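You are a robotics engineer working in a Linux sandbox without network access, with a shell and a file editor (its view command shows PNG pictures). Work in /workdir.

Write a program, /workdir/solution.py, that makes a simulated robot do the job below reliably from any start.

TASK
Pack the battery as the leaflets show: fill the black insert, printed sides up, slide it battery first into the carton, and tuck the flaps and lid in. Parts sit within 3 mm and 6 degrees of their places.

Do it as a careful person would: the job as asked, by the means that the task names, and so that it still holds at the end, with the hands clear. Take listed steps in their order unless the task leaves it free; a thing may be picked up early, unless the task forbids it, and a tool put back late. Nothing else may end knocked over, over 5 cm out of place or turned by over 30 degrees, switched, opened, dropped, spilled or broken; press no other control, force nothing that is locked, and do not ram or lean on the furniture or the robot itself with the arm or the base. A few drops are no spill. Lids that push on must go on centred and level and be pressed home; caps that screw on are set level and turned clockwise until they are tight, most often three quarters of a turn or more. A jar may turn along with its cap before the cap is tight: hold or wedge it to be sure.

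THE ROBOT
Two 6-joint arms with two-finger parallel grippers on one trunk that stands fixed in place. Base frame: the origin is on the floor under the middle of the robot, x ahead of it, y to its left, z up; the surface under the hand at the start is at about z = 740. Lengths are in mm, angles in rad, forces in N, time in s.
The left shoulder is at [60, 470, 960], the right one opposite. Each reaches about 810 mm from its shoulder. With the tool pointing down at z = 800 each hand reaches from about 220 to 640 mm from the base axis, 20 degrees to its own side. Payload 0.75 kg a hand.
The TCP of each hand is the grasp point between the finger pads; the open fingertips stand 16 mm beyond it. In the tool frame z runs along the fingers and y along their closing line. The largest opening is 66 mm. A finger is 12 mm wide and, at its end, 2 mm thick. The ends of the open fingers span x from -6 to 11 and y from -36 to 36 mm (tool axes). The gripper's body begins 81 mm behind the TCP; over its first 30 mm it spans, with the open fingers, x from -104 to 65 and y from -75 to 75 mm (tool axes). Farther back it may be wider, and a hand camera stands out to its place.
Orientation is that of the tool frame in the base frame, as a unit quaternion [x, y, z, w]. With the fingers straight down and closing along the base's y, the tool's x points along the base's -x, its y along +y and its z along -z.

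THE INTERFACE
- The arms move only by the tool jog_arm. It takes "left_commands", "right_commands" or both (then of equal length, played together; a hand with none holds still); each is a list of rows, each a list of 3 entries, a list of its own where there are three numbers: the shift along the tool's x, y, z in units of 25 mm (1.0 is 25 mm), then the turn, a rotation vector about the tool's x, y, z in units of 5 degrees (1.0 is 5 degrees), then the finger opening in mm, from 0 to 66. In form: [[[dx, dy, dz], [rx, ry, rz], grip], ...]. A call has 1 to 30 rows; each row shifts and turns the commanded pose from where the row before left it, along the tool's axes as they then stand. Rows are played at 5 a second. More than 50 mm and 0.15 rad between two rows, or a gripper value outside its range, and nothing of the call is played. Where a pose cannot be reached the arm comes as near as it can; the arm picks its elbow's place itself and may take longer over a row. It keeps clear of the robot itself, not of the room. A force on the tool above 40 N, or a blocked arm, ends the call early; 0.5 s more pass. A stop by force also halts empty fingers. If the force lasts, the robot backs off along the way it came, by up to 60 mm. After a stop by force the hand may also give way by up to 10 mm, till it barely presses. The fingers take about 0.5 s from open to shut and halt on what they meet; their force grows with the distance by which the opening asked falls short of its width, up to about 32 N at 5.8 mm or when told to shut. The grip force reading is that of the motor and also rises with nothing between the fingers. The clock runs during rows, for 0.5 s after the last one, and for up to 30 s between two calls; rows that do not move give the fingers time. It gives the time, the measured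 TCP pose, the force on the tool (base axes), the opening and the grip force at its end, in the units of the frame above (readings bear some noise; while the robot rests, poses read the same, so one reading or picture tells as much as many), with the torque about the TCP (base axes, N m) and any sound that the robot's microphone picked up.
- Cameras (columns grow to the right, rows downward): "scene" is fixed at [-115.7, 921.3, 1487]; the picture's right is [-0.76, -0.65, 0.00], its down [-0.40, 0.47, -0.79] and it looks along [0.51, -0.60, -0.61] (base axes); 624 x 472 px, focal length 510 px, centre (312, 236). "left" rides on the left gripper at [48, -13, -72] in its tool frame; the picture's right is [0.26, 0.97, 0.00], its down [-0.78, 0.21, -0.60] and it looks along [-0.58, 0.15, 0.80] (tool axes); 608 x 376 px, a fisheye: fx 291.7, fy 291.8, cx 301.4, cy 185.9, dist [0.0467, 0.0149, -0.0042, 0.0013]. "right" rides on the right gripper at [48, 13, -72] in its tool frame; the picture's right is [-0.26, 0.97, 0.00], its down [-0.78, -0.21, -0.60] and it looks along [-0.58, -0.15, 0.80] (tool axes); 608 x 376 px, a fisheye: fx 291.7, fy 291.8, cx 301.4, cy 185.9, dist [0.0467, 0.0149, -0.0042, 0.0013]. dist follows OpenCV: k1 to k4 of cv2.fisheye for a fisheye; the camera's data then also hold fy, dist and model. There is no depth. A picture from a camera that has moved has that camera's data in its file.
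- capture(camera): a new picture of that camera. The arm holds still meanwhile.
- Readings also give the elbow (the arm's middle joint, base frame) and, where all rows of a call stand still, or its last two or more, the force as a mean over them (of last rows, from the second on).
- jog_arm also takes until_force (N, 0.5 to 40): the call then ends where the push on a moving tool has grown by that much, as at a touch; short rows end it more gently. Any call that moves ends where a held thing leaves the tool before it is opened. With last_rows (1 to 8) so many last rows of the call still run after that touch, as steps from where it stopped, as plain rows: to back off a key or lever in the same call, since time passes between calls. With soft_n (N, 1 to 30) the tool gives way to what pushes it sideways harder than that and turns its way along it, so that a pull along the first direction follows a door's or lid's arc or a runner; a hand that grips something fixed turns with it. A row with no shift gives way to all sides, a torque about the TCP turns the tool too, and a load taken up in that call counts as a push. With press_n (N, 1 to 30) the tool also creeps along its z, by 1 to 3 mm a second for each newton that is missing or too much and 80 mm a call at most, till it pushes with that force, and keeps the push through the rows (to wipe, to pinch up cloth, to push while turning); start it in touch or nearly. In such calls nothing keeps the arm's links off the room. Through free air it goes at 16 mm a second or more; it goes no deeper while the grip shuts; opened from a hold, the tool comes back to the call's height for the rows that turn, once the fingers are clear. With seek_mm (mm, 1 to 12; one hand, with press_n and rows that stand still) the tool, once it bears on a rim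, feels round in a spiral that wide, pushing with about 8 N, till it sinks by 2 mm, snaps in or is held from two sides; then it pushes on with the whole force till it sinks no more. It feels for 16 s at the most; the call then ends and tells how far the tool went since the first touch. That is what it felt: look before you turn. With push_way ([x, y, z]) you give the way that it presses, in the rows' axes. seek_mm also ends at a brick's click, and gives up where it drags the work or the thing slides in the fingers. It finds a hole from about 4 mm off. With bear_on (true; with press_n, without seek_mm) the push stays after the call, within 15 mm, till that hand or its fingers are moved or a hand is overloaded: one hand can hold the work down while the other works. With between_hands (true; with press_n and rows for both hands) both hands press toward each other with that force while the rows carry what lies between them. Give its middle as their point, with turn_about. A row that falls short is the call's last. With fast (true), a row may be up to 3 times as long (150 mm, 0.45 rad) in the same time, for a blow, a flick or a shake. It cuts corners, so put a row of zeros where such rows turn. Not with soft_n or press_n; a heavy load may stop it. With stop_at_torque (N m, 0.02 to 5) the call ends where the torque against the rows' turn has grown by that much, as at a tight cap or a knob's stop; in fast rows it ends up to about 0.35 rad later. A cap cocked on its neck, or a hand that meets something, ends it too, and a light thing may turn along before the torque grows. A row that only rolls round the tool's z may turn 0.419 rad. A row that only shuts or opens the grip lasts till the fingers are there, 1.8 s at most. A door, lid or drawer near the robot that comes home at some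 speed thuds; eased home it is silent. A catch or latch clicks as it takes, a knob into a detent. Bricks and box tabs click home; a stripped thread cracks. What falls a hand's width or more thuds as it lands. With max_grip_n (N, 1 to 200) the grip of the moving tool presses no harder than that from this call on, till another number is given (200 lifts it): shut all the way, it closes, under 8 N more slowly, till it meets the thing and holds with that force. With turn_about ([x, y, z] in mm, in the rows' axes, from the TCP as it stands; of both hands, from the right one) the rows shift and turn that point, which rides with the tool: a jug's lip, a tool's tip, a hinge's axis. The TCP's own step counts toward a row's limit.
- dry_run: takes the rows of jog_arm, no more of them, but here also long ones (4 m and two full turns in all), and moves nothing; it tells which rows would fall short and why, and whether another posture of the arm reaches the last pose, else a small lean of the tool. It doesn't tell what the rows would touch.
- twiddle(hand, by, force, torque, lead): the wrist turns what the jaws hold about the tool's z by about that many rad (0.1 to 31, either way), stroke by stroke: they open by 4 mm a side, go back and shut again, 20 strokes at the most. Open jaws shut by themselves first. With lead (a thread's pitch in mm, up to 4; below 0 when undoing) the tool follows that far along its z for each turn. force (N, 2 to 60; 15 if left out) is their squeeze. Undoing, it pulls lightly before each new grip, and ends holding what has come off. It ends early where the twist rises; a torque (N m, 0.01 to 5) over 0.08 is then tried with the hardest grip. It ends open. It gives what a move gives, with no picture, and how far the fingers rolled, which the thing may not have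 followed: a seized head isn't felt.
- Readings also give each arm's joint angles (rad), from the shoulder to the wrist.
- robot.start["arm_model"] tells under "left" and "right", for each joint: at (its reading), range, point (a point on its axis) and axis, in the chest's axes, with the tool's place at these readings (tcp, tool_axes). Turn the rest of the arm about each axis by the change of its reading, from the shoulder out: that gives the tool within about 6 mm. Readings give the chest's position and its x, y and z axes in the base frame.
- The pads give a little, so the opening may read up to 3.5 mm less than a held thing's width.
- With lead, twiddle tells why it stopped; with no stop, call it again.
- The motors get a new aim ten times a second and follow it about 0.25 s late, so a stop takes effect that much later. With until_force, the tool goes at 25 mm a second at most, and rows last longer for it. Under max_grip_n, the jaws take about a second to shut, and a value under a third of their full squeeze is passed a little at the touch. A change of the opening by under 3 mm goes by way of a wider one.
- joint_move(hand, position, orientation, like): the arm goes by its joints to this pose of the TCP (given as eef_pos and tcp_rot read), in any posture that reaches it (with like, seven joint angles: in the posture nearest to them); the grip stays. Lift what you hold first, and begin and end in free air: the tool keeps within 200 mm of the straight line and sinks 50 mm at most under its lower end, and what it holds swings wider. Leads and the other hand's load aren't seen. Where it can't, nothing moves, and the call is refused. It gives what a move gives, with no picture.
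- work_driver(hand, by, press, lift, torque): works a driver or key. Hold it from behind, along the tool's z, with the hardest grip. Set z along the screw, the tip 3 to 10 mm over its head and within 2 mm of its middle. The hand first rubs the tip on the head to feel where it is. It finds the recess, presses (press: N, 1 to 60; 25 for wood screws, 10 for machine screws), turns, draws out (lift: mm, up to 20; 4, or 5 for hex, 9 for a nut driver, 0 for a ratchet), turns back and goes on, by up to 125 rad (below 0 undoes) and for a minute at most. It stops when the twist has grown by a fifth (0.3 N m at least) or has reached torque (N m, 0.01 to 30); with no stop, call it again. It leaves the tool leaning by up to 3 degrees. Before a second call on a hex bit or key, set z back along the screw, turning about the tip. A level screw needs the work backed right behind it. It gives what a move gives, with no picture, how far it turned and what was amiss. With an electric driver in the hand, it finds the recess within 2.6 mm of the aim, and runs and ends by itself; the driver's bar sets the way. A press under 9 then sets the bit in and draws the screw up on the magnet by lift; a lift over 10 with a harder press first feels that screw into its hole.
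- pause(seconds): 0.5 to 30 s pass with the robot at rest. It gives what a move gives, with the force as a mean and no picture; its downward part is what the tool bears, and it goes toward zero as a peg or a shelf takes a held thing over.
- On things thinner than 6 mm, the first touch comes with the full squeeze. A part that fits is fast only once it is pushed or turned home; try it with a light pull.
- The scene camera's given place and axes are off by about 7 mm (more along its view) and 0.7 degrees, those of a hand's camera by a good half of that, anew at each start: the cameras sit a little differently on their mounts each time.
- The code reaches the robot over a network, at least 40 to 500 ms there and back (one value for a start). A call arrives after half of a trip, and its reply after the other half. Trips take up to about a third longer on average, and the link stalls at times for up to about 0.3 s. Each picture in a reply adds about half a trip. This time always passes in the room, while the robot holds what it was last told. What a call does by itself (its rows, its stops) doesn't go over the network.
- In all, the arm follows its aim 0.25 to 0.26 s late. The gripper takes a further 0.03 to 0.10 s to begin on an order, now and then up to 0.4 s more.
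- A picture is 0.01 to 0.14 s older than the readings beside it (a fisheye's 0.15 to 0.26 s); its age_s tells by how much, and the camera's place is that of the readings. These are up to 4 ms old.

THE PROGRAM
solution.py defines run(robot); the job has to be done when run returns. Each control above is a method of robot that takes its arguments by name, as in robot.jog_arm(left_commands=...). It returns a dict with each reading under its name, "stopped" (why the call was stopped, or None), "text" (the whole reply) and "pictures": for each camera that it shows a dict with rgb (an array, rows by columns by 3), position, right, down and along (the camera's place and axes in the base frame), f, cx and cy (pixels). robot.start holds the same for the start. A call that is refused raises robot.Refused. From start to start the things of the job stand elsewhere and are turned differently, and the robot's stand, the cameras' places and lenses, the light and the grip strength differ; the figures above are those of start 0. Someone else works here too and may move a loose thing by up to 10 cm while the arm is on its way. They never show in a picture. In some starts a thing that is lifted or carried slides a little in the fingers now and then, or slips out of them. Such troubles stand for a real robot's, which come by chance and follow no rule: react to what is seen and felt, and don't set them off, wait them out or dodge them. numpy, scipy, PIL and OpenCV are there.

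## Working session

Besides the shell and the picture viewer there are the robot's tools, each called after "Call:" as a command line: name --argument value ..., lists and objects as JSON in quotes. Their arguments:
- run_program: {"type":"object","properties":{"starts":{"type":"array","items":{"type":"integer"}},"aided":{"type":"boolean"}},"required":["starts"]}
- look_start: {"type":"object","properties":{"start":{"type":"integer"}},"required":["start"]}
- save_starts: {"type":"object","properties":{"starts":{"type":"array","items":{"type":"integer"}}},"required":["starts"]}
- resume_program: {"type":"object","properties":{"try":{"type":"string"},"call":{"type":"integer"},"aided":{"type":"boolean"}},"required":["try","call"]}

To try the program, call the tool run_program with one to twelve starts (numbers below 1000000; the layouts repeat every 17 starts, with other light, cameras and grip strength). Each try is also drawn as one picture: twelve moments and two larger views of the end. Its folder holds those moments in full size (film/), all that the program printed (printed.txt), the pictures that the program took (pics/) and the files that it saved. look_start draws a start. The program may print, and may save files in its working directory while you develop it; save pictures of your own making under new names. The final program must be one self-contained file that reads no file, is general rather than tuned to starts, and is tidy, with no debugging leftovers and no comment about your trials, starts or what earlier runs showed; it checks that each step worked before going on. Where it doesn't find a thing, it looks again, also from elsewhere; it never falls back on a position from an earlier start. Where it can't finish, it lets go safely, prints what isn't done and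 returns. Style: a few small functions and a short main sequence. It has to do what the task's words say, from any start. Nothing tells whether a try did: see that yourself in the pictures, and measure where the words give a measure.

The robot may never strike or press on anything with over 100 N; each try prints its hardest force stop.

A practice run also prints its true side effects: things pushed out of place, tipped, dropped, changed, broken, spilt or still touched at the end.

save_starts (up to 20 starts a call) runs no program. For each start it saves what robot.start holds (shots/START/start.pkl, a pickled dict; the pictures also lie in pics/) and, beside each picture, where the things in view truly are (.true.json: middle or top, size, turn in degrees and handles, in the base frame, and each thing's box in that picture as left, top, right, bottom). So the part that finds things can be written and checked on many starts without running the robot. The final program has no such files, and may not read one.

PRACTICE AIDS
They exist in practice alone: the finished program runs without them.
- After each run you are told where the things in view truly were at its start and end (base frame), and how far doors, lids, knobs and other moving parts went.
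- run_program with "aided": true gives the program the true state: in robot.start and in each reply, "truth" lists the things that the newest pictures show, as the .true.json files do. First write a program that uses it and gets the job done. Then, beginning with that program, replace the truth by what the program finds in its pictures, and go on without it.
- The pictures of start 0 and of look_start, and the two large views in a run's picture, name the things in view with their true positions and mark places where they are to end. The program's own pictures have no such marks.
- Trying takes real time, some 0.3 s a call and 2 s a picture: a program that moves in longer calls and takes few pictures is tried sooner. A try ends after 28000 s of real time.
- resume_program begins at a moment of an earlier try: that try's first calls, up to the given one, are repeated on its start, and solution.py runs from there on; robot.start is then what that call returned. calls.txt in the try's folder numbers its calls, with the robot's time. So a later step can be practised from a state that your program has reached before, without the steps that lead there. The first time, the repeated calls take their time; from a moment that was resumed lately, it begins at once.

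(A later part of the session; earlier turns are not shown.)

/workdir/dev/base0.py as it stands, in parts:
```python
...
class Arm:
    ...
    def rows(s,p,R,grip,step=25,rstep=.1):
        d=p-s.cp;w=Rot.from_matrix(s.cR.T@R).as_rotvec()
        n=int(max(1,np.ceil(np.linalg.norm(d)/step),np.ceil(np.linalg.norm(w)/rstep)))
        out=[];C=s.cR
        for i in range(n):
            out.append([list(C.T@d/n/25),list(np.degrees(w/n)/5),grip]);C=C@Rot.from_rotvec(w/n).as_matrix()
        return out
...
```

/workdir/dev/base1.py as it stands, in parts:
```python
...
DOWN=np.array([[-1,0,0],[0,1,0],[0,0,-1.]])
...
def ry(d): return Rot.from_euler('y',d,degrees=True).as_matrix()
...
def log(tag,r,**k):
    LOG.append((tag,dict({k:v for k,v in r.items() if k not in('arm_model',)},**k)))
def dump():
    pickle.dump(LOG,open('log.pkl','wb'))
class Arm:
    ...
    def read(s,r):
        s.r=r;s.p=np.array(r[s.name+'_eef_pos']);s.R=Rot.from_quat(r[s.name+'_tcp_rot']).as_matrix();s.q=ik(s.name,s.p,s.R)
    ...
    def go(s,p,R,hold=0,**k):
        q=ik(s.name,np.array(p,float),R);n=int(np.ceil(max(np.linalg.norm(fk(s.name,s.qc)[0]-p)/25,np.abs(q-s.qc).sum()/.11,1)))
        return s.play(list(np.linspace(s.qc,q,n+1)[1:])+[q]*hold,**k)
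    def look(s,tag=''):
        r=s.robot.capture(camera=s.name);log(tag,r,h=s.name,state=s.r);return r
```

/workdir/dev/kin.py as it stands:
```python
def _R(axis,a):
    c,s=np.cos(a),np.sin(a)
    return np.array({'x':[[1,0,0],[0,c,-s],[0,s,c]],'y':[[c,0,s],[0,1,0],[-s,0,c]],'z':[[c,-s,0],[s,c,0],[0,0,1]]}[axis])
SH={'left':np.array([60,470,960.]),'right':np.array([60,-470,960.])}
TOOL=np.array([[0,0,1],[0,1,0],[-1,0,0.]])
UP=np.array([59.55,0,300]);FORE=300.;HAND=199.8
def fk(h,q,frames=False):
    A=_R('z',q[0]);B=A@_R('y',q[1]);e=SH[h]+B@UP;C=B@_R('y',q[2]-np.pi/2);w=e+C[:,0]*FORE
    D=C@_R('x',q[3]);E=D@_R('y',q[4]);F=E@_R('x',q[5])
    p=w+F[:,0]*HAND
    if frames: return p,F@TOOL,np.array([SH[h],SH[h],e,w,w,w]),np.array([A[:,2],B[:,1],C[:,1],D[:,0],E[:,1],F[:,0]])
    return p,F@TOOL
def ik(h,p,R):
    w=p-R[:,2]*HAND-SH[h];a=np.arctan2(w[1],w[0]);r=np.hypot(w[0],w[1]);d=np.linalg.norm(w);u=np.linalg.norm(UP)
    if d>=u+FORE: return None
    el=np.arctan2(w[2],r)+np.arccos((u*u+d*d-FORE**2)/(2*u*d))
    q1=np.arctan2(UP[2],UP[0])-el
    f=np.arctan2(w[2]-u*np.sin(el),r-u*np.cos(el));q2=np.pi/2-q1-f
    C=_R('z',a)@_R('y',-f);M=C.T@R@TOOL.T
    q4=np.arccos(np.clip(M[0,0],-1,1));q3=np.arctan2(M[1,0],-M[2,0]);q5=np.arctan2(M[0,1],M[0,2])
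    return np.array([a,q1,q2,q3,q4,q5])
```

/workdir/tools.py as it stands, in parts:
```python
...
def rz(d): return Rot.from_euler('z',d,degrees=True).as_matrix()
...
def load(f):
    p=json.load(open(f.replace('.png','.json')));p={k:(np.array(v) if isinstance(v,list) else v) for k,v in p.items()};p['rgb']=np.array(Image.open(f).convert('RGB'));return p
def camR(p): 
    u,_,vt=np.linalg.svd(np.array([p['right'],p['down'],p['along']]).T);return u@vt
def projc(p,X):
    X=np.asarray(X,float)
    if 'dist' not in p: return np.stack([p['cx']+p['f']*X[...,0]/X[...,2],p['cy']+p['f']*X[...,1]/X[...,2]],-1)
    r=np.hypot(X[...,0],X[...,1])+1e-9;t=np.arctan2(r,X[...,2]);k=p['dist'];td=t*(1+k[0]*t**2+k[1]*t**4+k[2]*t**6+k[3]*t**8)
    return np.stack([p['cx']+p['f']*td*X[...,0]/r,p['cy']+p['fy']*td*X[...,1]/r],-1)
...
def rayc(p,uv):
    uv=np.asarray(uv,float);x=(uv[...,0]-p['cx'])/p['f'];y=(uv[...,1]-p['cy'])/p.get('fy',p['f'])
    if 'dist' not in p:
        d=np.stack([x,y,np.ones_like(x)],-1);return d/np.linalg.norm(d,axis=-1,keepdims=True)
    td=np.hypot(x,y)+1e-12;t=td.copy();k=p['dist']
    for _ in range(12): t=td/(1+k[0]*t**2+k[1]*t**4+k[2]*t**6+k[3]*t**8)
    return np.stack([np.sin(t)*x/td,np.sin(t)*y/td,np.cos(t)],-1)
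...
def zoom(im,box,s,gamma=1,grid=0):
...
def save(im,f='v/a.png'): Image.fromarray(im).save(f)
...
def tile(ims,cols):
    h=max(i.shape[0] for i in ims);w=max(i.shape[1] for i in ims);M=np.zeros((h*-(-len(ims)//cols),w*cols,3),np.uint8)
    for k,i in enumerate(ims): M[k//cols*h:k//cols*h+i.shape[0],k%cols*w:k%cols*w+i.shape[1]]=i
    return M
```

View /workdir/v/a.png

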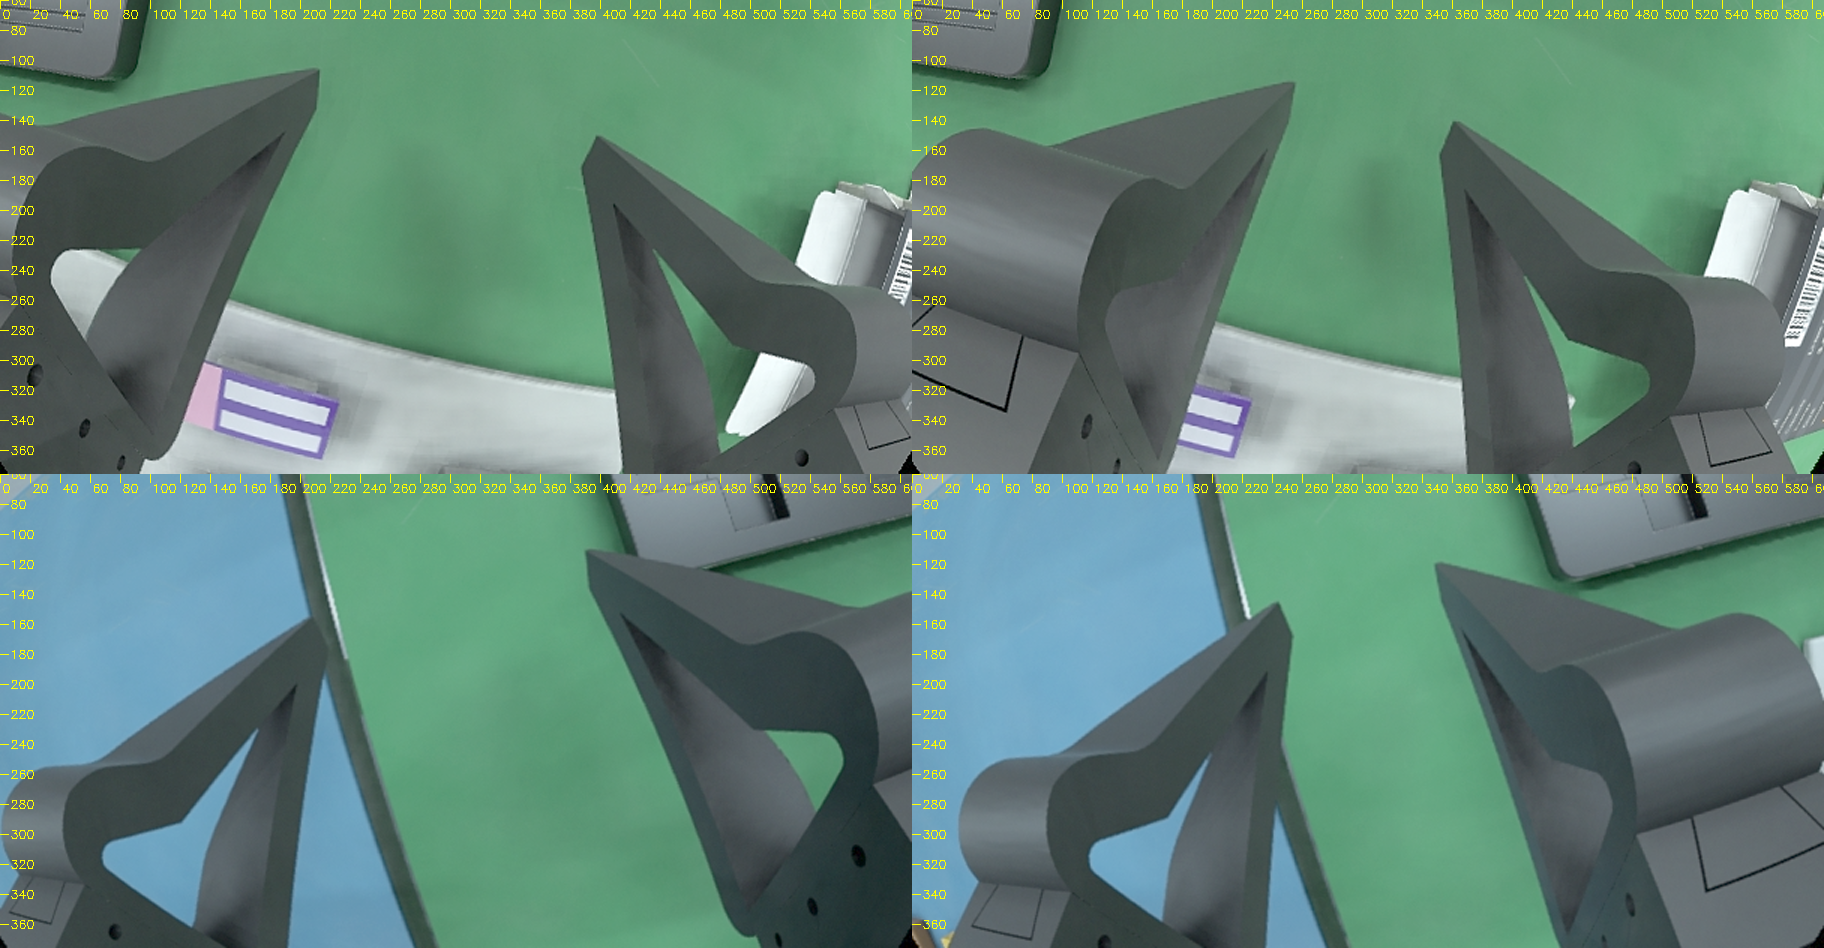

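```bash
cd /workdir; cat > fit_fing.py <<'E'
from tools import *
from scipy.optimize import least_squares
from scipy.ndimage import map_coordinates, gaussian_filter
def mount(h):
    s=1 if h=='left' else -1
    al=np.array([-47.4,12.7*s,72.1]);al=np.array([-.579,.153*s,.801]);al/=np.linalg.norm(al)
    r=np.array([.2555*s,.9668,0]);r-=al*(al@r);r/=np.linalg.norm(r)
    return np.array([r,np.cross(al,r),al]).T,np.array([47.4,-12.7*s,-72.1])
pics=[];Ms={'left':[],'right':[]}
for s in range(17):
    st=pickle.load(open(f'shots/{s}/start.pkl','rb'))
    for h in Ms:
        p=st['pictures'][h];R=Rot.from_quat(st[h+'_tcp_rot']).as_matrix()
        Ms[h].append(np.r_[R.T@(p['position']-st[h+'_eef_pos']),(R.T@camR(p)).T.ravel()]);pics.append((p,h,st[h+'_gripper_width'],(s,h)))
np.set_printoptions(precision=4)
for h in Ms: print(h,np.mean(Ms[h],0),np.std(Ms[h],0)[:3])
for d in('005_start11','005_start28'):
    for tag,r in pickle.load(open(f'runs/{d}/log.pkl','rb')):
        if tag=='grip' and r['state'][r['h']+'_gripper_width']>10:
            h=r['h'];pics.append((r['pictures'][h],h,r['state'][h+'_gripper_width'],(int(d.split('start')[1]),h)))
p0=pics[0][0]
z=lambda X,Y:np.array([(X+.5)/1.5-.5,(Y+.5)/1.5-.5+60])
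obs=[(65.7,-1,(319,69),(316,108),(40,126),(178,440)),(65.7,1,(598,136),(581,170),(790,284),(622,465)),(37.2,-1,(382,82),(377,118),(138,146),(253,465)),(37.2,1,(543,121),(528,156),(753,274),(555,465))]
R0,c0=mount('left')
def res(x):
    A,B,C,D=x[:12].reshape(4,3).copy();C[2]=-30;D[2]=-40;out=[]
    for w,s,a,b,l1,l3 in obs:
        f=lambda P:((P+[0,w/2,0])*[1,s,1]-c0-x[12:15])@R0
        out+=list(projc(p0,f(A))-z(*a))+list(projc(p0,f(B))-z(*b))
        for U,V,l in((A,C,l1),(B,D,l3)):
            n=np.cross(f(U),f(V));out.append(290*rayc(p0,z(*l))@n/np.linalg.norm(n))
    return out+[x[12],x[14],x[8]+30,x[11]+40]
s=least_squares(res,[5,0,16,-5,0,16,11,20,-30,-10,0,-40,0,0,0]);np.set_printoptions(precision=2);print(s.x.reshape(-1,3),np.std(s.fun))
pickle.dump((pics,s.x),open('v/fing.pkl','wb'))
E
python3 fit_fing.py
```

```text
left [ 48.2435 -12.8918 -71.5613   0.2562   0.9666   0.0005  -0.7754   0.2059  -0.5969  -0.5771   0.1525   0.8023] [0.4781 0.4107 0.2433]
right [ 48.1114  12.6563 -71.8356  -0.2561   0.9666   0.0002  -0.7757  -0.2054  -0.5967  -0.5767  -0.153    0.8025] [0.7114 0.6421 0.1235]
[[  7.57   0.21  16.55]
 [ -1.69  -0.25  15.76]
 [ 10.04  36.22 -30.  ]
 [-24.37   6.25 -40.  ]
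 [ -0.    -0.78  -0.  ]] 1.1760498600786657
```

```bash
cd /workdir; cat > fit_fing2.py <<'E'
from tools import *
from scipy.optimize import least_squares
from scipy.ndimage import map_coordinates, gaussian_filter
from scipy.sparse import lil_matrix
def mount(h):
    s=1 if h=='left' else -1
    return Rot.from_matrix(np.array([[.2562*s,.9666,0],[-.7755,.2056*s,-.5968],[-.577,.1527*s,.8024]]).T).as_matrix(),np.array([48,-12.8*s,-71.8])
pics,x0=pickle.load(open('v/fing.pkl','rb'))
keys=sorted({p[3] for p in pics})
# vertices: A (inner near tip), B (inner far tip), A2 (outer near tip), C, D
def verts(g): return np.array([[g[0],g[1],g[2]],[g[3],g[4],g[5]],[g[6],g[7],g[8]],[g[9],g[10],-30],[g[11],g[12],-40]])
g=np.array([7.5,0,16.3,-1.7,0,16,7.5,.4,16.3,10,36,-24,6.])
E=[(0,1,np.linspace(.2,.8,6)),(2,3,np.linspace(.04,.6,20)),(1,4,np.linspace(.04,.8,20))]
def pts(g,m,h,w,dt=0):
    V=verts(g);P=np.vstack([V[a]+(t[:,None]+dt)*(V[b]-V[a]) for a,b,t in E])+[0,w/2,0];P=np.vstack([P,P*[1,-1,1]])
    R,c=mount(h);return (P-c-m[:3])@(R@Rot.from_rotvec(m[3:]*.001).as_matrix())
x=np.r_[g,np.zeros(6*len(keys))];ng=len(g)
for it,rad in enumerate((16,12,8,4,3,2,2)):
    obs=[]
    for p,h,w,k in pics:
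        m=x[ng+6*keys.index(k):][:6];u=projc(p,pts(x[:ng],m,h,w));t=projc(p,pts(x[:ng],m,h,w,.01))-u;t/=np.linalg.norm(t,axis=1)[:,None];n=t[:,::-1]*[1,-1]
        sg=np.r_[np.ones(6),-np.ones(20),np.ones(20)];sg=np.r_[sg,-sg];n=n*-sg[:,None]
        o=np.arange(-rad-1,rad+1.01,.5);S=u[:,None]+o[None,:,None]*n[:,None]
        G=map_coordinates(gaussian_filter(p['rgb'][...,1].astype(float),.7),[S[...,1],S[...,0]],order=1,mode='nearest')
        if it==0 and k==(0,'left'): print(G[[2,10,30,48,60,80]][:,[0,-1]])
        D=np.log(G[:,2:]+10)-np.log(G[:,:-2]+10);D=np.abs(D) if 0 else D*np.sign(1);i=np.clip(D.argmax(1),1,D.shape[1]-2);a=np.arange(len(i))
        D2=G[:,2:]-G[:,:-2];i=np.clip((D2*(D>.5*D.max(1)[:,None])).argmax(1),1,D.shape[1]-2)
        l,c,r=D2[a,i-1],D2[a,i],D2[a,i+1];off=o[i+1]+.5*np.clip(.5*(l-r)/(l-2*c+r-1e-9),-1,1)
        obs.append((u+off[:,None]*n,n,c>10))
    def res(x):
        out=[]
        for (p,h,w,k),(u,n,ok) in zip(pics,obs):
            m=x[ng+6*keys.index(k):][:6];out.append(((projc(p,pts(x[:ng],m,h,w))-u)*n).sum(1)*ok*.6)
        M=x[ng:].reshape(-1,6);out.append((M/[2.3,2.3,2.3,4,4,4]).ravel()*.3);out.append((x[:ng]-g)*np.r_[.01,.01,.01,.01,.01,.01,.01,.3,.3,.01,.01,.01,.01])
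        return np.concatenate(out)
    Sp=lil_matrix((len(res(x)),len(x)),dtype=int);Sp[:,:ng]=1
    for i,(p,h,w,k) in enumerate(pics): j=ng+6*keys.index(k);Sp[92*i:92*i+92,j:j+6]=1
    for j in range(6*len(keys)): Sp[92*len(pics)+j,ng+j]=1
    for _ in range(4):
        from scipy.optimize._numdiff import approx_derivative,group_columns
        r=res(x);J=approx_derivative(res,x,abs_step=1e-4,method='2-point',sparsity=(Sp,group_columns(Sp))).toarray();W=1/(1+(r/(rad*.15))**2);W[92*len(pics):]=1
        x=x-np.linalg.solve(J.T@(J*W[:,None]),J.T@(W*r))
    print(rad,np.median(np.abs(r[r!=0]))/.6,verts(x[:ng]).ravel())
M=x[ng:].reshape(-1,6);print(M.std(0),M.mean(0),np.abs(M).max(0))
ims=[]
for i in (0,1,24,25,37,39):
    p,h,w,k=pics[i];u=projc(p,pts(x[:ng],M[keys.index(k)],h,w));im=zoom(p['rgb'],(140,90,460,220),2,.6)
    for a in u: cv2.circle(im,(int((a[0]-140+.5)*2),int((a[1]-90+.5)*2)),1,(255,0,0),-1)
    ims.append(im)
save(tile(ims,2))
E
time python3 fit_fing2.py
```

```text
[[ 46.93 130.58]
 [ 43.54 135.49]
 [ 44.95 211.22]
 [ 54.39 126.08]
 [ 44.67 185.59]
 [ 29.   130.37]]
16 0.24013623636846226 [ 10.63   0.16  20.34  -1.87  -0.04  19.04   8.6    6.53  12.24  19.18  19.66 -30.   -23.31   5.79 -40.  ]
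12 0.18625382558947318 [  3.32  -0.09  16.05  -1.83  -0.06  16.56   7.94   2.93  15.68  17.41  22.18 -30.   -22.2    5.59 -40.  ]
8 0.1607819516217246 [  0.75  -0.05  16.72  -1.8   -0.07  16.52   8.16   2.23  15.79  17.32  22.04 -30.   -22.18   5.56 -40.  ]
4 0.14320216324499246 [ -8.2   -0.13  15.55  -1.81  -0.09  16.28   7.79   1.6   17.11  17.26  21.94 -30.   -22.15   5.55 -40.  ]
3 0.13173192315854315 [ 13.97  -0.8   14.62  -1.2   -0.21  17.17   7.84   1.49  16.94  17.31  21.62 -30.   -21.76   5.46 -40.  ]
2 0.13206307494361438 [ 19.46  -0.19  15.17  -1.65  -0.09  15.75   7.91   1.52  16.76  17.31  21.66 -30.   -21.73   5.46 -40.  ]
2 0.12717371615461498 [ 17.76   0.06  16.25  -1.68  -0.08  15.68   7.91   1.54  16.75  17.32  21.62 -30.   -21.7    5.45 -40.  ]
[2.58 2.51 4.11 3.27 3.47 3.43] [-0.    0.62 -0.07 -0.26  1.22 -0.21] [ 6.25  7.02  9.53 11.54  9.83  7.37]
real	0m5.061s
user	0m8.126s
sys	0m0.120s
```

View /workdir/v/a.png

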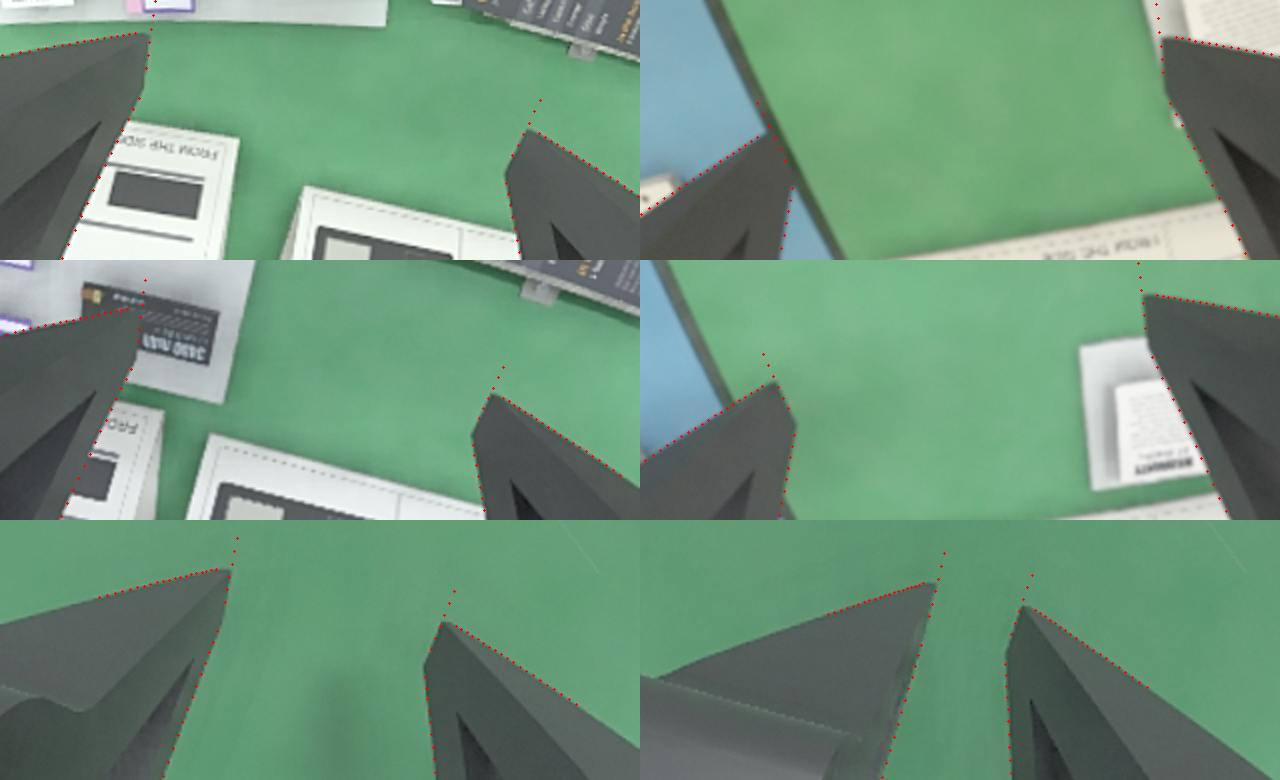

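```bash
cd /workdir; cat > dev/edge0.py <<'E'
from tools import *
from scipy.ndimage import map_coordinates, gaussian_filter
GREEN=np.array([-.5,1,-.5]);GREY=np.ones(3)/3
def mount(h):
    s=1 if h=='left' else -1
    return Rot.from_matrix(np.array([[.2562*s,.9666,0],[-.7755,.2056*s,-.5968],[-.577,.1527*s,.8024]]).T).as_matrix(),np.array([48,-12.8*s,-71.8])
FV=np.array([[7.9,0,16.5],[-1.7,0,15.7],[7.9,1.54,16.75],[17.3,21.6,-30],[-21.7,5.45,-40]])
def fingerpts(w,dt=0):
    E=[(0,1,np.linspace(.2,.8,6)),(2,3,np.linspace(.04,.6,20)),(1,4,np.linspace(.04,.8,20))]
    P=np.vstack([FV[a]+(t[:,None]+dt)*(FV[b]-FV[a]) for a,b,t in E])+[0,w/2,0];return np.vstack([P,P*[1,-1,1]])
def search(p,u,n,W,rad,thr=3):
    if 'f32' not in p: p['f32']=cv2.GaussianBlur(p['rgb'].astype(np.float32),(0,0),.7)
    o=np.arange(-rad-1,rad+1.01,.5);S=(u[:,None]+o[None,:,None]*n[:,None]).astype(np.float32)
    G=(cv2.remap(p['f32'],S[...,0],S[...,1],cv2.INTER_LINEAR,borderMode=cv2.BORDER_REPLICATE)*W[:,None]).sum(2)
    D=G[:,2:]-G[:,:-2];i=np.clip(D.argmax(1),1,D.shape[1]-2);a=np.arange(len(i))
    l,c,r=D[a,i-1],D[a,i],D[a,i+1];off=o[i+1]+.5*np.clip(.5*(l-r)/(l-2*c+r-1e-9),-1,1)
    ok=(c>thr)&(c>=l)&(c>=r)&(u[:,0]>3)&(u[:,0]<604)&(u[:,1]>3)&(u[:,1]<372)
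    return off,ok
def fit_mount(pics,h):
    R,c=mount(h);m=np.zeros(6)
    f=lambda p,m,P:projc(p,(P-c-m[:3])@(R@Rot.from_rotvec(m[3:]*.001).as_matrix()))
    sg=np.r_[np.ones(6),-np.ones(20),np.ones(20)];sg=np.r_[sg,-sg]
    for rad in (24,16,10,5,3,2):
        J=[];r=[]
        for p,w in pics:
            P=fingerpts(w);u=f(p,m,P);t=f(p,m,fingerpts(w,.01))-u;t/=np.linalg.norm(t,axis=1)[:,None];n=t[:,::-1]*[1,-1]*-sg[:,None]
            off,ok=search(p,u,n,np.tile([0,1.,0],(len(u),1)),rad,8)
            J.append(np.array([((f(p,m+e*.01,P)-u)*n).sum(1)/.01 for e in np.eye(6)]).T[ok]);r.append(off[ok])
        J=np.vstack(J);r=np.concatenate(r);d=np.zeros(6);Pm=np.diag(.3/np.array([2.5,2.5,4,4,4,4]))**2*10
        for _ in range(8):
            W=1/(1+((r-J@d)/(rad*.15))**2)**2;d=np.linalg.solve(J.T@(J*W[:,None])+Pm,J.T@(W*r)-Pm@m)
        m=m+d
    return R@Rot.from_rotvec(m[3:]*.001).as_matrix(),c+m[:3],m
def fmask(p,M,w):
    im=np.zeros(p['rgb'].shape[:2],np.uint8)
    V=np.array([[8,0,17],[-2,0,16],[8,1.6,17],[17.3,21.6,-30],[-21.7,5.4,-40],[17,5,-30],[19,45,-25],[24,45,-40],[24,5,-40],[-25,6,-70],[0,45,-70]])+[0,w/2,0]
    for s in(1,-1):
        for sub in(V[:6],V[3:]):
            X=(sub*[1,s,1]-M[1])@M[0];X=np.array([a+(b-a)*t for a in X for b in X for t in(0,.25,.5)])
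            cv2.fillConvexPoly(im,cv2.convexHull(projc(p,X).astype(np.int32)),1)
    return cv2.dilate(im,np.ones((7,7),np.uint8))
GN=['L','W','Lb','Wb','r','bx0','bx1','by','ax0','ax1','ay','fx0','fx1','fy','sx0','sx1','sy0','sy1','zl','za','zf','zs']
G0=np.array([93.5,50,93.5,50,7,20.5,79.6,37.5,-85.5,3.4,20,-54.5,-27.7,40.7,24.5,75.3,3.3,32.1,8.2,6.7,4,5.5])
def seg(a,b,n): 
    a=np.array(a,float);b=np.array(b,float);t=(np.arange(n)[:,None]+1)/(n+1);return a+t*(b-a),np.tile((b-a)/np.linalg.norm(b-a),(n,1))
def insert_edges(gv):
    g=dict(zip(GN,gv));out=[]
    def add(a,b,n,o,kind,zb):
        P,T=seg(a,b,n);out.append(np.c_[P,T,np.tile(o,(n,1)),np.full(n,kind),np.full(n,zb)])
    for L,W,z,kind in((g['L'],g['W'],14,0),(g['Lb'],g['Wb'],0,1)):
        for s in(1,-1):
            add((-85,s*W,z),(85,s*W,z),40,(0,s,0),kind,0);add((s*L,-42,z),(s*L,42,z),20,(s,0,0),kind,0)
    def wall(a,b,n,o,zt,zb):
        add((*a,zt),(*b,zt),n,(*o,0),2,zb);add((*a,zb),(*b,zb),n,(*o,0),3,zt)
    for s in(1,-1):
        wall((g['bx0'],s*g['by']),(g['bx1'],s*g['by']),14,(0,-s),14,g['zl'])
        wall((g['ax0'],s*g['ay']),(g['fx0'],s*g['ay']),7,(0,-s),14,g['za']);wall((g['fx1'],s*g['ay']),(g['ax1'],s*g['ay']),7,(0,-s),14,g['za'])
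        wall((g['fx0'],s*g['fy']),(g['fx1'],s*g['fy']),6,(0,-s),14,g['zf'])
        wall((g['fx0'],s*g['ay']),(g['fx0'],s*g['fy']),5,(1,0),14,g['zf']);wall((g['fx1'],s*g['ay']),(g['fx1'],s*g['fy']),5,(-1,0),14,g['zf'])
        wall((g['sx0'],s*g['sy0']),(g['sx1'],s*g['sy0']),10,(0,s),g['zl'],g['zs']);wall((g['sx0'],s*g['sy1']),(g['sx1'],s*g['sy1']),10,(0,-s),g['zl'],g['zs'])
        wall((g['sx0'],s*g['sy0']),(g['sx0'],s*g['sy1']),6,(1,0),g['zl'],g['zs']);wall((g['sx1'],s*g['sy0']),(g['sx1'],s*g['sy1']),6,(-1,0),g['zl'],g['zs'])
    for k,o,y in(('bx0',1,'by'),('bx1',-1,'by'),('ax0',1,'ay'),('ax1',-1,'ay')): wall((g[k],-g[y]),(g[k],g[y]),14,(o,0),14,g['zl' if y=='by' else 'za'])
    return np.vstack(out)
def observe(p,mask,R,c,E,rad):
    P,T,O,kind,zo=E[:,:3],E[:,3:6],E[:,6:9],E[:,9],E[:,10]
    f=lambda X:projc(p,(X-c)@R);u=f(P);t=f(P+.1*T)-u;t/=np.linalg.norm(t,axis=1)[:,None];n=t[:,::-1]*[1,-1];n*=np.sign(((f(P+.1*O)-u)*n).sum(1))[:,None]
    facing=((c-P)*O).sum(1)>0;wd=np.abs(((f(np.c_[P[:,:2],zo])-u)*n).sum(1))
    use=np.where(kind==0,~facing,np.where(kind==1,facing,facing&(wd>3)&(rad<3.5)))
    W=np.where((kind<2)[:,None],GREEN,np.where((kind==2)[:,None],-GREY,GREY))
    off,ok=search(p,u,n,W,rad,2.5);ui=np.clip(u.round().astype(int),0,[607,375])
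    return u+off[:,None]*n,n,ok&use&(mask[ui[:,1],ui[:,0]]==0)
E
cat > fit_ins.py <<'E'
exec(open('dev/edge0.py').read())
D=[]
for d in('004_start12','004_start1','004_start14'):
    L=pickle.load(open(f'runs/{d}/log.pkl','rb'))
    for h in('left','right'):
        pics=[(r['pictures'][h],L[i-1][1],r['truth']) for i,(t,r) in enumerate(L) if t in('pose','grip') and h in r['pictures']]
        if not pics: continue
        M=fit_mount([(p,s[h+'_gripper_width']) for p,s,_ in pics if s[h+'_gripper_width']>15],h);print(d,h,M[2])
        for p,s,tr in pics[4:]:
            t=[t for t in tr if t['name']=='pocket insert']
            if not t: continue
            Ro=rz(t[0]['yaw']);po=np.array(t[0]['centre'])-[0,0,7];R0,c0=mount(h);Rt=camR(p)@R0.T;pt=p['position']-Rt@c0
            R=Ro.T@Rt@M[0];c=Ro.T@(pt+Rt@M[1]-po);mask=fmask(p,M,66);E=insert_edges(G0)
            for rad in(40,40,25,15,8,4,3,2):
                u,n,ok=observe(p,mask,R,c,E,rad);P=E[ok,:3];u=u[ok];n=n[ok]
                f=lambda x:((projc(p,(P-c-x[:3])@(R@Rot.from_rotvec(x[3:]*.005).as_matrix()))-u)*n).sum(1)
                r=f(np.zeros(6));J=np.array([(f(e*.01)-r)/.01 for e in np.eye(6)]).T;x=np.zeros(6)
                for _ in range(8):
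                    W=1/(1+((r+J@x)/(rad*.2))**2)**2;x=-np.linalg.solve(J.T@(J*W[:,None])+np.eye(6)*.003*rad**2,J.T@(W*r))
                c=c+x[:3];R=R@Rot.from_rotvec(x[3:]*.005).as_matrix()
            good=(np.abs(r+J@x)<.7).sum()
            if good>70: D.append(dict(d=d,h=h,p=p,s=s,R=R,c=c,M=M,mask=mask,Ro=Ro,po=po,Rt=Rt,pt=pt))
print(len(D));g=G0.copy()
for it in range(4):
    H=np.eye(len(g))*.01;b=np.zeros(len(g));E=insert_edges(g);dE=[insert_edges(g+e*.01)[:,:3] for e in np.eye(len(g))];st=[];rs=[]
    H[0,0]=H[1,1]=0;H[0,0]+=1e5;b[0]+=1e5*(g[0]-93.5)
    for a in D:
        p,R,c=a['p'],a['R'],a['c'];u,n,ok=observe(p,a['mask'],R,c,E,2);u=u[ok];n=n[ok]
        f=lambda x,P:((projc(p,(P[ok]-c-x[:3])@(R@Rot.from_rotvec(x[3:]*.005).as_matrix()))-u)*n).sum(1)
        z=np.zeros(6);r=f(z,E[:,:3]);J=np.array([(f(e*.01,E[:,:3])-r)/.01 for e in np.eye(6)]).T;K=np.array([(f(z,P)-r)/.01 for P in dE]).T
        W=1/(1+(r/.7)**2)**2;A=np.linalg.inv(J.T@(J*W[:,None]));B=J.T@(K*W[:,None]);H+=K.T@(K*W[:,None])-B.T@A@B;b+=K.T@(W*r)-B.T@A@(J.T@(W*r));st.append((A,B,J.T@(W*r)));rs.append(r)
    H[1,1]+=1e-2;H[0,2]+=0
    H[2,2]+=100;b[2]+=100*(g[2]-g[0])*0
    v=np.zeros(len(g));H[1,1]+=0
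    dg=-np.linalg.solve(H,b);g+=dg
    for a,(A,B,e) in zip(D,st):
        x=-A@(e+B@dg);a['c']=a['c']+x[:3];a['R']=a['R']@Rot.from_rotvec(x[3:]*.005).as_matrix();a['cov']=A
    print(np.median(np.abs(np.concatenate(rs))))
print({k:round(float(v),2) for k,v in zip(GN,g)})
for a in D: a['p'].pop('f32')
pickle.dump(D,open('v/D.pkl','wb'))
E
time python3 fit_ins.py
```

```text
004_start12 left [ 4.88  0.18 -6.26  5.76  6.96  1.31]
004_start1 left [ 1.35 -1.69 -3.88 -4.55  2.52 -5.93]
004_start1 right [-0.63  7.33  1.13  1.99 -0.64  1.06]
004_start14 left [-6.26  3.54 -0.06 -0.03  2.41 -2.05]
004_start14 right [-2.36  1.36  1.22 -1.55 -0.55 -0.69]
94
0.1966360968250278
0.1582470717773477
0.1404701766706217
0.1366476349369466
{'L': 93.5, 'W': 49.97, 'Lb': 93.5, 'Wb': 49.61, 'r': 7.0, 'bx0': 20.8, 'bx1': 79.21, 'by': 37.37, 'ax0': -84.12, 'ax1': 3.7, 'ay': 19.73, 'fx0': -53.2, 'fx1': -27.1, 'fy': 40.37, 'sx0': 24.5, 'sx1': 75.3, 'sy0': 3.3, 'sy1': 32.1, 'zl': 8.01, 'za': 7.88, 'zf': 4.85, 'zs': 5.5}
real	0m3.909s
user	0m3.743s
sys	0m0.409s
```

```bash
cd /workdir; cat > kinerr.py <<'E'
exec(open('dev/edge0.py').read());exec(open('dev/kin.py').read())
from scipy.optimize import least_squares
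D=pickle.load(open('v/D.pkl','rb'))
np.set_printoptions(precision=1)
for key in sorted({(a['d'],a['h']) for a in D}):
    S=[a for a in D if (a['d'],a['h'])==key];h=key[1];print(key,len(S));rows=[]
    for a in S:
        Rt=a['Ro']@a['R']@a['M'][0].T;pt=a['po']+a['Ro']@a['c']-Rt@a['M'][1]
        q=ik(h,a['pt'],a['Rt']);qt=ik(h,pt,Rt);a['q']=q;a['T']=(pt,Rt)
        if key in(('004_start14','right'),('004_start12','left')) and qt is not None and len(rows)<13: rows.append(1);print(q,'dp',pt-a['pt'],'dR',np.degrees(Rot.from_matrix(Rt@a['Rt'].T).as_rotvec()),'dq',np.degrees(qt-q))
    def res(x,mode):
        out=[]
        for a in S:
            q=a['q'];p,R,P,A=fk(h,q,True)
            dq=x[:6].copy()
            if mode>=1:
                com=[(P[1]+P[2])/2,(P[2]+P[3])/2,P[3]+R[:,2]*90];ms=[.8,.7,.9]
                tau=np.array([sum(m*A[j]@np.cross(c-P[j],[0,0,-9.8e-3]) for k,(m,c) in enumerate(zip(ms,com)) if k>=min(max(j-1,0),2)) for j in range(6)])
                dq[1:5]+=x[9:13]*tau[1:5]
            p,R=fk(h,q+dq*.001);Z=rz(x[8])
            out+=list(p-(a['po']+Z@(a['T'][0]-a['po'])+[x[6],x[7],0]))+list(200*Rot.from_matrix(R@(Z@a['T'][1]).T).as_rotvec())
        return np.r_[out,x[6:8]/.3,x[8]/.3,x[9:]*.01]
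    for mode in(0,1):
        s=least_squares(res,np.zeros(13),args=(mode,),loss='soft_l1');r=s.fun[:6*len(S)].reshape(-1,6);print('  mode',mode,s.x,'rms',r.std(0),'mad',np.median(np.abs(r),0))
E
python3 kinerr.py
```

```text
('004_start1', 'left') 19
  mode 0 [-28.8  -2.5  11.4  79.6 -31.   -3.4  -0.1   0.3  -0.6   0.    0.    0.    0. ] rms [0.8 0.4 0.4 0.8 1.5 0.3] mad [0.4 0.2 0.2 0.4 0.5 0.2]
  mode 1 [-28.9  -2.5   2.6  79.8 -30.4  -2.8  -0.1   0.2  -0.7   0.1   2.2   0.1   9.4] rms [0.8 0.4 0.4 0.8 1.5 0.3] mad [0.4 0.3 0.3 0.5 0.3 0.2]
('004_start1', 'right') 19
  mode 0 [-13.4  -0.  -10.9  20.1  35.4  43.7  -0.2  -2.   -0.4   0.    0.    0.    0. ] rms [0.7 0.4 0.4 0.7 0.7 0.3] mad [0.6 0.3 0.3 0.5 0.5 0.2]
  mode 1 [-12.9   3.    3.5  20.3  38.1  41.7  -0.2  -1.2  -0.2   0.1  -5.9   1.1  17.4] rms [0.6 0.4 0.5 0.7 0.8 0.3] mad [0.5 0.3 0.3 0.5 0.4 0.3]
('004_start12', 'left') 19
[-1.   0.3  1.7  0.   1.1 -1. ] dp [-1.3 -2.6 -0.4] dR [-1.8  0.5  0.2] dq [ 0.3 -0.4  0.7 -1.6 -1.5  0.8]
[-0.6  0.6  1.4 -0.5  1.6 -0.6] dp [ 3.3 -0.6  0.3] dR [-3.2  0.2  1.2] dq [ 1.2 -0.5  1.3 -2.6 -1.7  2.2]
[-0.7  0.5  1.5 -0.3  1.4 -0.3] dp [ 0.3 -3.2  0.2] dR [-2.3 -0.1  0.7] dq [ 0.4 -0.6  1.1 -1.8 -1.9  1. ]
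[-0.9  0.5  1.5 -0.1  1.4  0. ] dp [-1.2 -2.7 -0.8] dR [-2.3  0.2  0.5] dq [ 0.4 -0.7  1.4 -1.8 -2.1  1. ]
[-1.1  0.6  1.4  0.2  1.5 -0.1] dp [-2.2 -0.8 -2.7] dR [-1.9  1.5 -0.1] dq [ 0.6 -0.6  1.2 -1.9 -1.7  1.2]
[-1.1  0.9  1.1  0.3  1.7  0.4] dp [-2.5 -0.7 -5.2] dR [-1.4  1.8  0. ] dq [ 0.4 -0.2  0.8 -1.8 -1.4  0.9]
[-0.9  0.5  1.6 -0.1  1.2 -1.3] dp [-1.4 -2.  -0.8] dR [-2.   0.3  0.4] dq [ 0.4 -0.7  1.2 -1.6 -2.   0.9]
[-0.7  0.4  1.9 -0.5  0.8 -1.7] dp [ 3.5 -0.4  1.2] dR [-1.2 -0.9  1.5] dq [ 0.3 -0.6  0.9 -1.4 -1.9  0.7]
[-0.6  0.3  2.1 -0.8  0.8 -1.7] dp [4.1 0.7 1.8] dR [-0.8 -1.3  1.8] dq [ 0.2 -0.8  1.  -1.4 -2.1  0.6]
[-0.6  0.3  2.1 -0.7  0.8 -1.2] dp [3.4 0.7 1.7] dR [-1.4 -1.5  1.8] dq [ 0.5 -1.   1.5 -2.1 -2.4  1.4]
[-1.1  0.5  1.5  0.3  1.3  0.3] dp [-3.1 -1.4 -3.3] dR [-1.1  1.2  0.1] dq [ 0.2 -0.1  0.6 -1.5 -1.1  0.6]
[-0.9  0.1  2.3 -0.2  0.3  3.1] dp [2.1 1.  2.6] dR [-0.7 -1.   1.2] dq [-0.1 -0.6  0.7  2.5 -1.5 -3.4]
[-0.9  0.1  2.3 -0.2  0.3  3.1] dp [2.  0.8 2.4] dR [-0.8 -1.   1.2] dq [-0.1 -0.6  0.7  1.6 -1.5 -2.4]
  mode 0 [  7.3  -6.5  12.8 -29.  -27.5  29.    0.3  -0.3  -0.8   0.    0.    0.    0. ] rms [1.  0.7 0.9 0.9 0.8 0.2] mad [0.7 0.4 0.7 0.7 0.5 0.2]
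  mode 1 [  7.1 -17.1  -0.7 -28.7 -28.   27.7   0.1  -0.1  -0.7   1.5   5.   -1.   -1.2] rms [0.9 0.6 0.4 1.1 0.7 0.2] mad [0.5 0.3 0.2 0.8 0.3 0.2]
('004_start14', 'left') 18
  mode 0 [-43.9   1.8  -4.5  89.5 -29.2  51.6   0.1  -0.1  -1.1   0.    0.    0.    0. ] rms [2.2 4.5 2.  5.3 2.6 0.4] mad [0.6 0.5 0.2 0.4 0.5 0.3]
  mode 1 [-43.8   2.1  -0.   88.9 -28.8  52.    0.1  -0.   -1.1  -0.   -1.4   6.9  -3.8] rms [2.3 4.4 2.  5.4 2.5 0.4] mad [0.7 0.4 0.3 0.4 0.6 0.2]
('004_start14', 'right') 19
[ 1.1  0.9  0.6 -0.   1.6  1.1] dp [-0.4 -5.8  5.2] dR [ 0.9  4.4 -2. ] dq [-1.7 -0.1 -0.7  4.3  2.2  0.5]
[1.  0.9 0.7 0.2 1.5 2.5] dp [ 0.5 -5.3  6.5] dR [ 1.2  4.6 -1.9] dq [-1.8  0.  -0.5  4.4  2.2  0.4]
[1.1 0.8 1.  0.  1.3 2.4] dp [ 0.9 -6.3  4. ] dR [ 0.8  4.7 -3.1] dq [-2.  -0.3 -0.1  4.6  2.   0.4]
[0.9 0.9 1.  0.3 1.3 1.1] dp [ 2.  -3.7 10.1] dR [ 2.   4.4 -2.8] dq [-2.  -0.6  0.3  4.7  1.6  0.2]
[ 1.2  0.9  0.7 -0.2  1.5 -0.9] dp [ 0.5 -8.4  2.2] dR [ 0.7  4.7 -2.9] dq [-2.  -0.9  0.8  4.6  1.3  0.3]
[ 1.2  0.9  1.  -0.2  1.3  0.2] dp [ 0.3 -9.6  1.1] dR [ 0.9  4.1 -3.7] dq [-1.9 -1.2  1.5  4.3  0.6  0.5]
[0.9 0.6 1.5 0.4 0.8 1.8] dp [ 5.4 -5.5  6.1] dR [ 1.7  4.7 -3.9] dq [-2.2 -0.3 -0.   5.1  2.1 -0.1]
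[0.9 0.9 0.8 0.4 1.5 1. ] dp [ 1.3 -5.1 10.6] dR [ 2.1  4.3 -2.2] dq [-1.9 -1.1  1.3  4.6  0.9  0.1]
[1.  0.7 1.2 0.  1.1 1.1] dp [ 1.7 -6.3  4.5] dR [ 1.1  4.8 -3.7] dq [-2.1 -0.3 -0.4  4.8  2.2  0.2]
[ 1.1  0.7  1.1 -0.1  1.2  2.1] dp [ 1.2 -7.7  3.4] dR [ 0.7  4.7 -3.4] dq [-2.1 -0.5  0.1  4.6  1.8  0.2]
[1.  1.  0.8 0.1 1.4 0.5] dp [ 1.2 -6.1  6.5] dR [ 1.4  4.7 -2.8] dq [-2.1 -0.7  0.6  4.7  1.5  0.1]
[1.  0.7 1.1 0.  1.2 2.2] dp [ 1.1 -6.6  3.9] dR [ 1.   4.6 -3.2] dq [-2.  -0.3 -0.1  4.5  1.9  0.3]
[ 1.1  0.8  1.  -0.1  1.3 -0.4] dp [ 0.5 -8.9  2.6] dR [ 1.1  4.8 -3.4] dq [-2.2 -1.   1.   5.   1.1 -0.1]
  mode 0 [-34.6 -10.8   7.6  81.3  25.6  13.7  -0.    0.   -0.6   0.    0.    0.    0. ] rms [1.1 1.1 1.  2.2 1.3 1.1] mad [0.5 0.4 0.4 0.7 0.6 0.2]
  mode 1 [-34.5  -7.2  14.9  81.2  25.7  13.8   0.    0.1  -0.6  -0.4  -2.1  -4.5  -4.8] rms [1.1 1.1 1.  2.2 1.3 1.1] mad [0.5 0.3 0.3 0.7 0.7 0.2]
```

```bash
cd /workdir; cat > dev/e4.py <<'E'
def run(robot):
    A={h:Arm(robot,h) for h in SH}
    T={}
    for t in robot.start['truth']: T.setdefault(t['name'],t)
    car=np.array(T['open battery carton']['centre']);rest=T['parts rest'];c=np.array(rest['centre']);Z=rz(rest['yaw'])
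    A['right'].go([330,-430,1000],DOWN);a=A['left']
    for x,y in((-90,0),(10,-30),(100,0)):
        p=c+Z@[x,y,0]
        for R,up in((rz(-35)@ry(12)@DOWN,60),(rz(-90)@ry(-5)@DOWN,48)):
            P=p+[0,0,up]-R[:,0]*8
            if ik('left',P,R) is None: continue
            a.go(P+[0,0,30],R);a.go(P,R,hold=2);a.look('part');a.go(P+[0,0,40],R)
    m=car+[0,-99,0]
    a.go(m+[0,-20,130],DOWN)
    for P,R in((m+[0,60,110],rz(90)@ry(30)@DOWN),(m+[0,-10,50],rz(90)@ry(10)@DOWN),(m+[0,-55,15],rz(90)@ry(-35)@DOWN),(m+[-45,-45,15],rz(60)@ry(-35)@DOWN),(m+[-50,-20,50],DOWN),(m+[-85,-20,10],ry(-25)@DOWN),(m+[-50,-20,60],DOWN),(m+[40,-20,45],ry(15)@DOWN)):
        a.go(P,R,hold=2);a.look('carton')
    dump()
E
cat dev/base1.py dev/kin.py dev/e4.py > solution.py
```

```text
(no output)
```

Call:
run_program --starts '[10,5]' --aided true

```text
start 10: the program ran to its end; ended at 116 s after 44 calls; force stops 0; side effects: none; picture: runs/006_start10/film.png
truly, at the start (base frame, mm): pocket insert middle [338.0, 189.0, 747.0], turned -79.0 degrees; replacement battery middle [542.0, 271.0, 762.0], turned -105.0 degrees; warranty booklet middle [493.0, 87.0, 761.0], turned -105.0 degrees; adhesive strip pack middle [487.0, 182.0, 761.0], turned -105.0 degrees; adhesive strip pack middle [545.0, 166.0, 761.0], turned -105.0 degrees; open battery carton middle [420.0, 490.0, 780.0], turned 180.0 degrees; dust flap middle [364.0, 382.0, 781.0], turned to 105.0 degrees (shut 0.0, open 150.0); tuck tongue middle [420.0, 366.0, 768.0], turned to 80.0 degrees (shut -20.0, open 90.0); carton lid middle [420.0, 381.0, 769.0], turned to 100.0 degrees (shut 0.0, open 175.0); dust flap middle [476.0, 382.0, 781.0], turned to 105.0 degrees (shut 0.0, open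 150.0); parts rest middle [519.0, 184.0, 750.0], turned -105.0 degrees; white cell nest middle [575.0, -288.0, 746.0], turned -90.0 degrees; leaflet middle [745.0, 72.0, 873.0], turned -93.0 degrees
truly, at the end (base frame, mm): pocket insert middle [338.0, 189.0, 747.0], turned -79.0 degrees; replacement battery middle [542.0, 271.0, 762.0], turned -105.0 degrees; warranty booklet middle [493.0, 87.0, 761.0], turned -105.0 degrees; adhesive strip pack middle [487.0, 182.0, 761.0], turned -105.0 degrees; adhesive strip pack middle [545.0, 166.0, 761.0], turned -105.0 degrees; open battery carton middle [420.0, 490.0, 780.0], turned 180.0 degrees; dust flap middle [476.0, 382.0, 781.0], turned to 105.0 degrees (shut 0.0, open 150.0); tuck tongue middle [420.0, 366.0, 768.0], turned to 80.0 degrees (shut -20.0, open 90.0); carton lid middle [420.0, 381.0, 769.0], turned to 100.0 degrees (shut 0.0, open 175.0); dust flap middle [364.0, 382.0, 781.0], turned to 105.0 degrees (shut 0.0, open 150.0); parts rest middle [519.0, 184.0, 750.0], turned -105.0 degrees; leaflet middle [736.0, 521.0, 873.0], turned -91.0 degrees; yellow cell nest middle [575.0, -458.0, 746.0], turned -90.0 degrees; blue cell nest middle [575.0, -373.0, 746.0], turned -90.0 degrees; white cell nest middle [575.0, -288.0, 746.0], turned -90.0 degrees; leaflet middle [745.0, 72.0, 873.0], turned -93.0 degrees
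truly, parts that move: dust flap turns from 0 (shut) to 150 (open) degrees: 105 at the start, 105 to 105 on the way, 105 at the end; tuck tongue turns from -20 (shut) to 90 (open) degrees: 80 at the start, 80 to 80 on the way, 80 at the end; carton lid turns from 0 (shut) to 175 (open) degrees: 100 at the start, 100 to 100 on the way, 100 at the end; dust flap turns from 0 (shut) to 150 (open) degrees: 105 at the start, 105 to 105 on the way, 105 at the end

start 5: the program ran to its end; ended at 108 s after 44 calls; force stops 0; side effects: none; picture: runs/006_start5/film.png
truly, at the start (base frame, mm): pocket insert middle [331.0, 127.0, 747.0], turned -102.0 degrees; replacement battery middle [490.0, 247.0, 762.0], turned -91.0 degrees; warranty booklet middle [486.0, 57.0, 761.0], turned -91.0 degrees; adhesive strip pack middle [458.0, 148.0, 761.0], turned -91.0 degrees; adhesive strip pack middle [518.0, 146.0, 761.0], turned -91.0 degrees; open battery carton middle [420.0, 440.0, 780.0], turned 180.0 degrees; dust flap middle [364.0, 332.0, 781.0], turned to 105.0 degrees (shut 0.0, open 150.0); dust flap middle [476.0, 332.0, 781.0], turned to 105.0 degrees (shut 0.0, open 150.0); carton lid middle [420.0, 331.0, 769.0], turned to 100.0 degrees (shut 0.0, open 175.0); tuck tongue middle [420.0, 316.0, 768.0], turned to 80.0 degrees (shut -20.0, open 90.0); parts rest middle [488.0, 157.0, 750.0], turned -91.0 degrees; leaflet middle [728.0, 488.0, 873.0], turned -88.0 degrees
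truly, at the end (base frame, mm): pocket insert middle [331.0, 127.0, 747.0], turned -102.0 degrees; replacement battery middle [490.0, 247.0, 762.0], turned -91.0 degrees; warranty booklet middle [486.0, 57.0, 761.0], turned -91.0 degrees; adhesive strip pack middle [458.0, 148.0, 761.0], turned -91.0 degrees; adhesive strip pack middle [518.0, 146.0, 761.0], turned -91.0 degrees; open battery carton middle [420.0, 440.0, 780.0], turned 180.0 degrees; dust flap middle [476.0, 332.0, 781.0], turned to 105.0 degrees (shut 0.0, open 150.0); tuck tongue middle [420.0, 316.0, 768.0], turned to 80.0 degrees (shut -20.0, open 90.0); carton lid middle [420.0, 331.0, 769.0], turned to 100.0 degrees (shut 0.0, open 175.0); dust flap middle [364.0, 332.0, 781.0], turned to 105.0 degrees (shut 0.0, open 150.0); parts rest middle [488.0, 157.0, 750.0], turned -91.0 degrees; leaflet middle [728.0, 488.0, 873.0], turned -88.0 degrees; blue cell nest middle [575.0, -423.0, 746.0], turned -90.0 degrees; yellow cell nest middle [575.0, -508.0, 746.0], turned -90.0 degrees; white cell nest middle [575.0, -338.0, 746.0], turned -90.0 degrees; leaflet middle [740.0, 30.0, 873.0], turned -88.0 degrees
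truly, parts that move: dust flap turns from 0 (shut) to 150 (open) degrees: 105 at the start, 105 to 105 on the way, 105 at the end; dust flap turns from 0 (shut) to 150 (open) degrees: 105 at the start, 105 to 105 on the way, 105 at the end; carton lid turns from 0 (shut) to 175 (open) degrees: 100 at the start, 100 to 100 on the way, 100 at the end; tuck tongue turns from -20 (shut) to 90 (open) degrees: 80 at the start, 80 to 80 on the way, 80 at the end; dust flap turns from 0 (shut) to 150 (open) degrees: 105 at the start, 105 to 105 on the way, 105 at the end; dust flap turns from 0 (shut) to 150 (open) degrees: 105 at the start, 105 to 105 on the way, 105 at the end
```

```bash
cd /workdir; python3 - <<'E'
from tools import *
P={s:[r['pictures']['left']['rgb'] for t,r in pickle.load(open(f'runs/006_start{s}/log.pkl','rb')) if t=='part'] for s in(10,5)}
C=[r['pictures']['left']['rgb'] for t,r in pickle.load(open(f'runs/006_start5/log.pkl','rb')) if t=='carton']
save(tile([i[:250,60:540] for s in P for i in P[s]],4))
save(tile([zoom(C[k],(70,10,540,280),2,.8) for k in(1,2,3,4,5,7)],2),'v/b.png')
E
```

```text
(no output)
```

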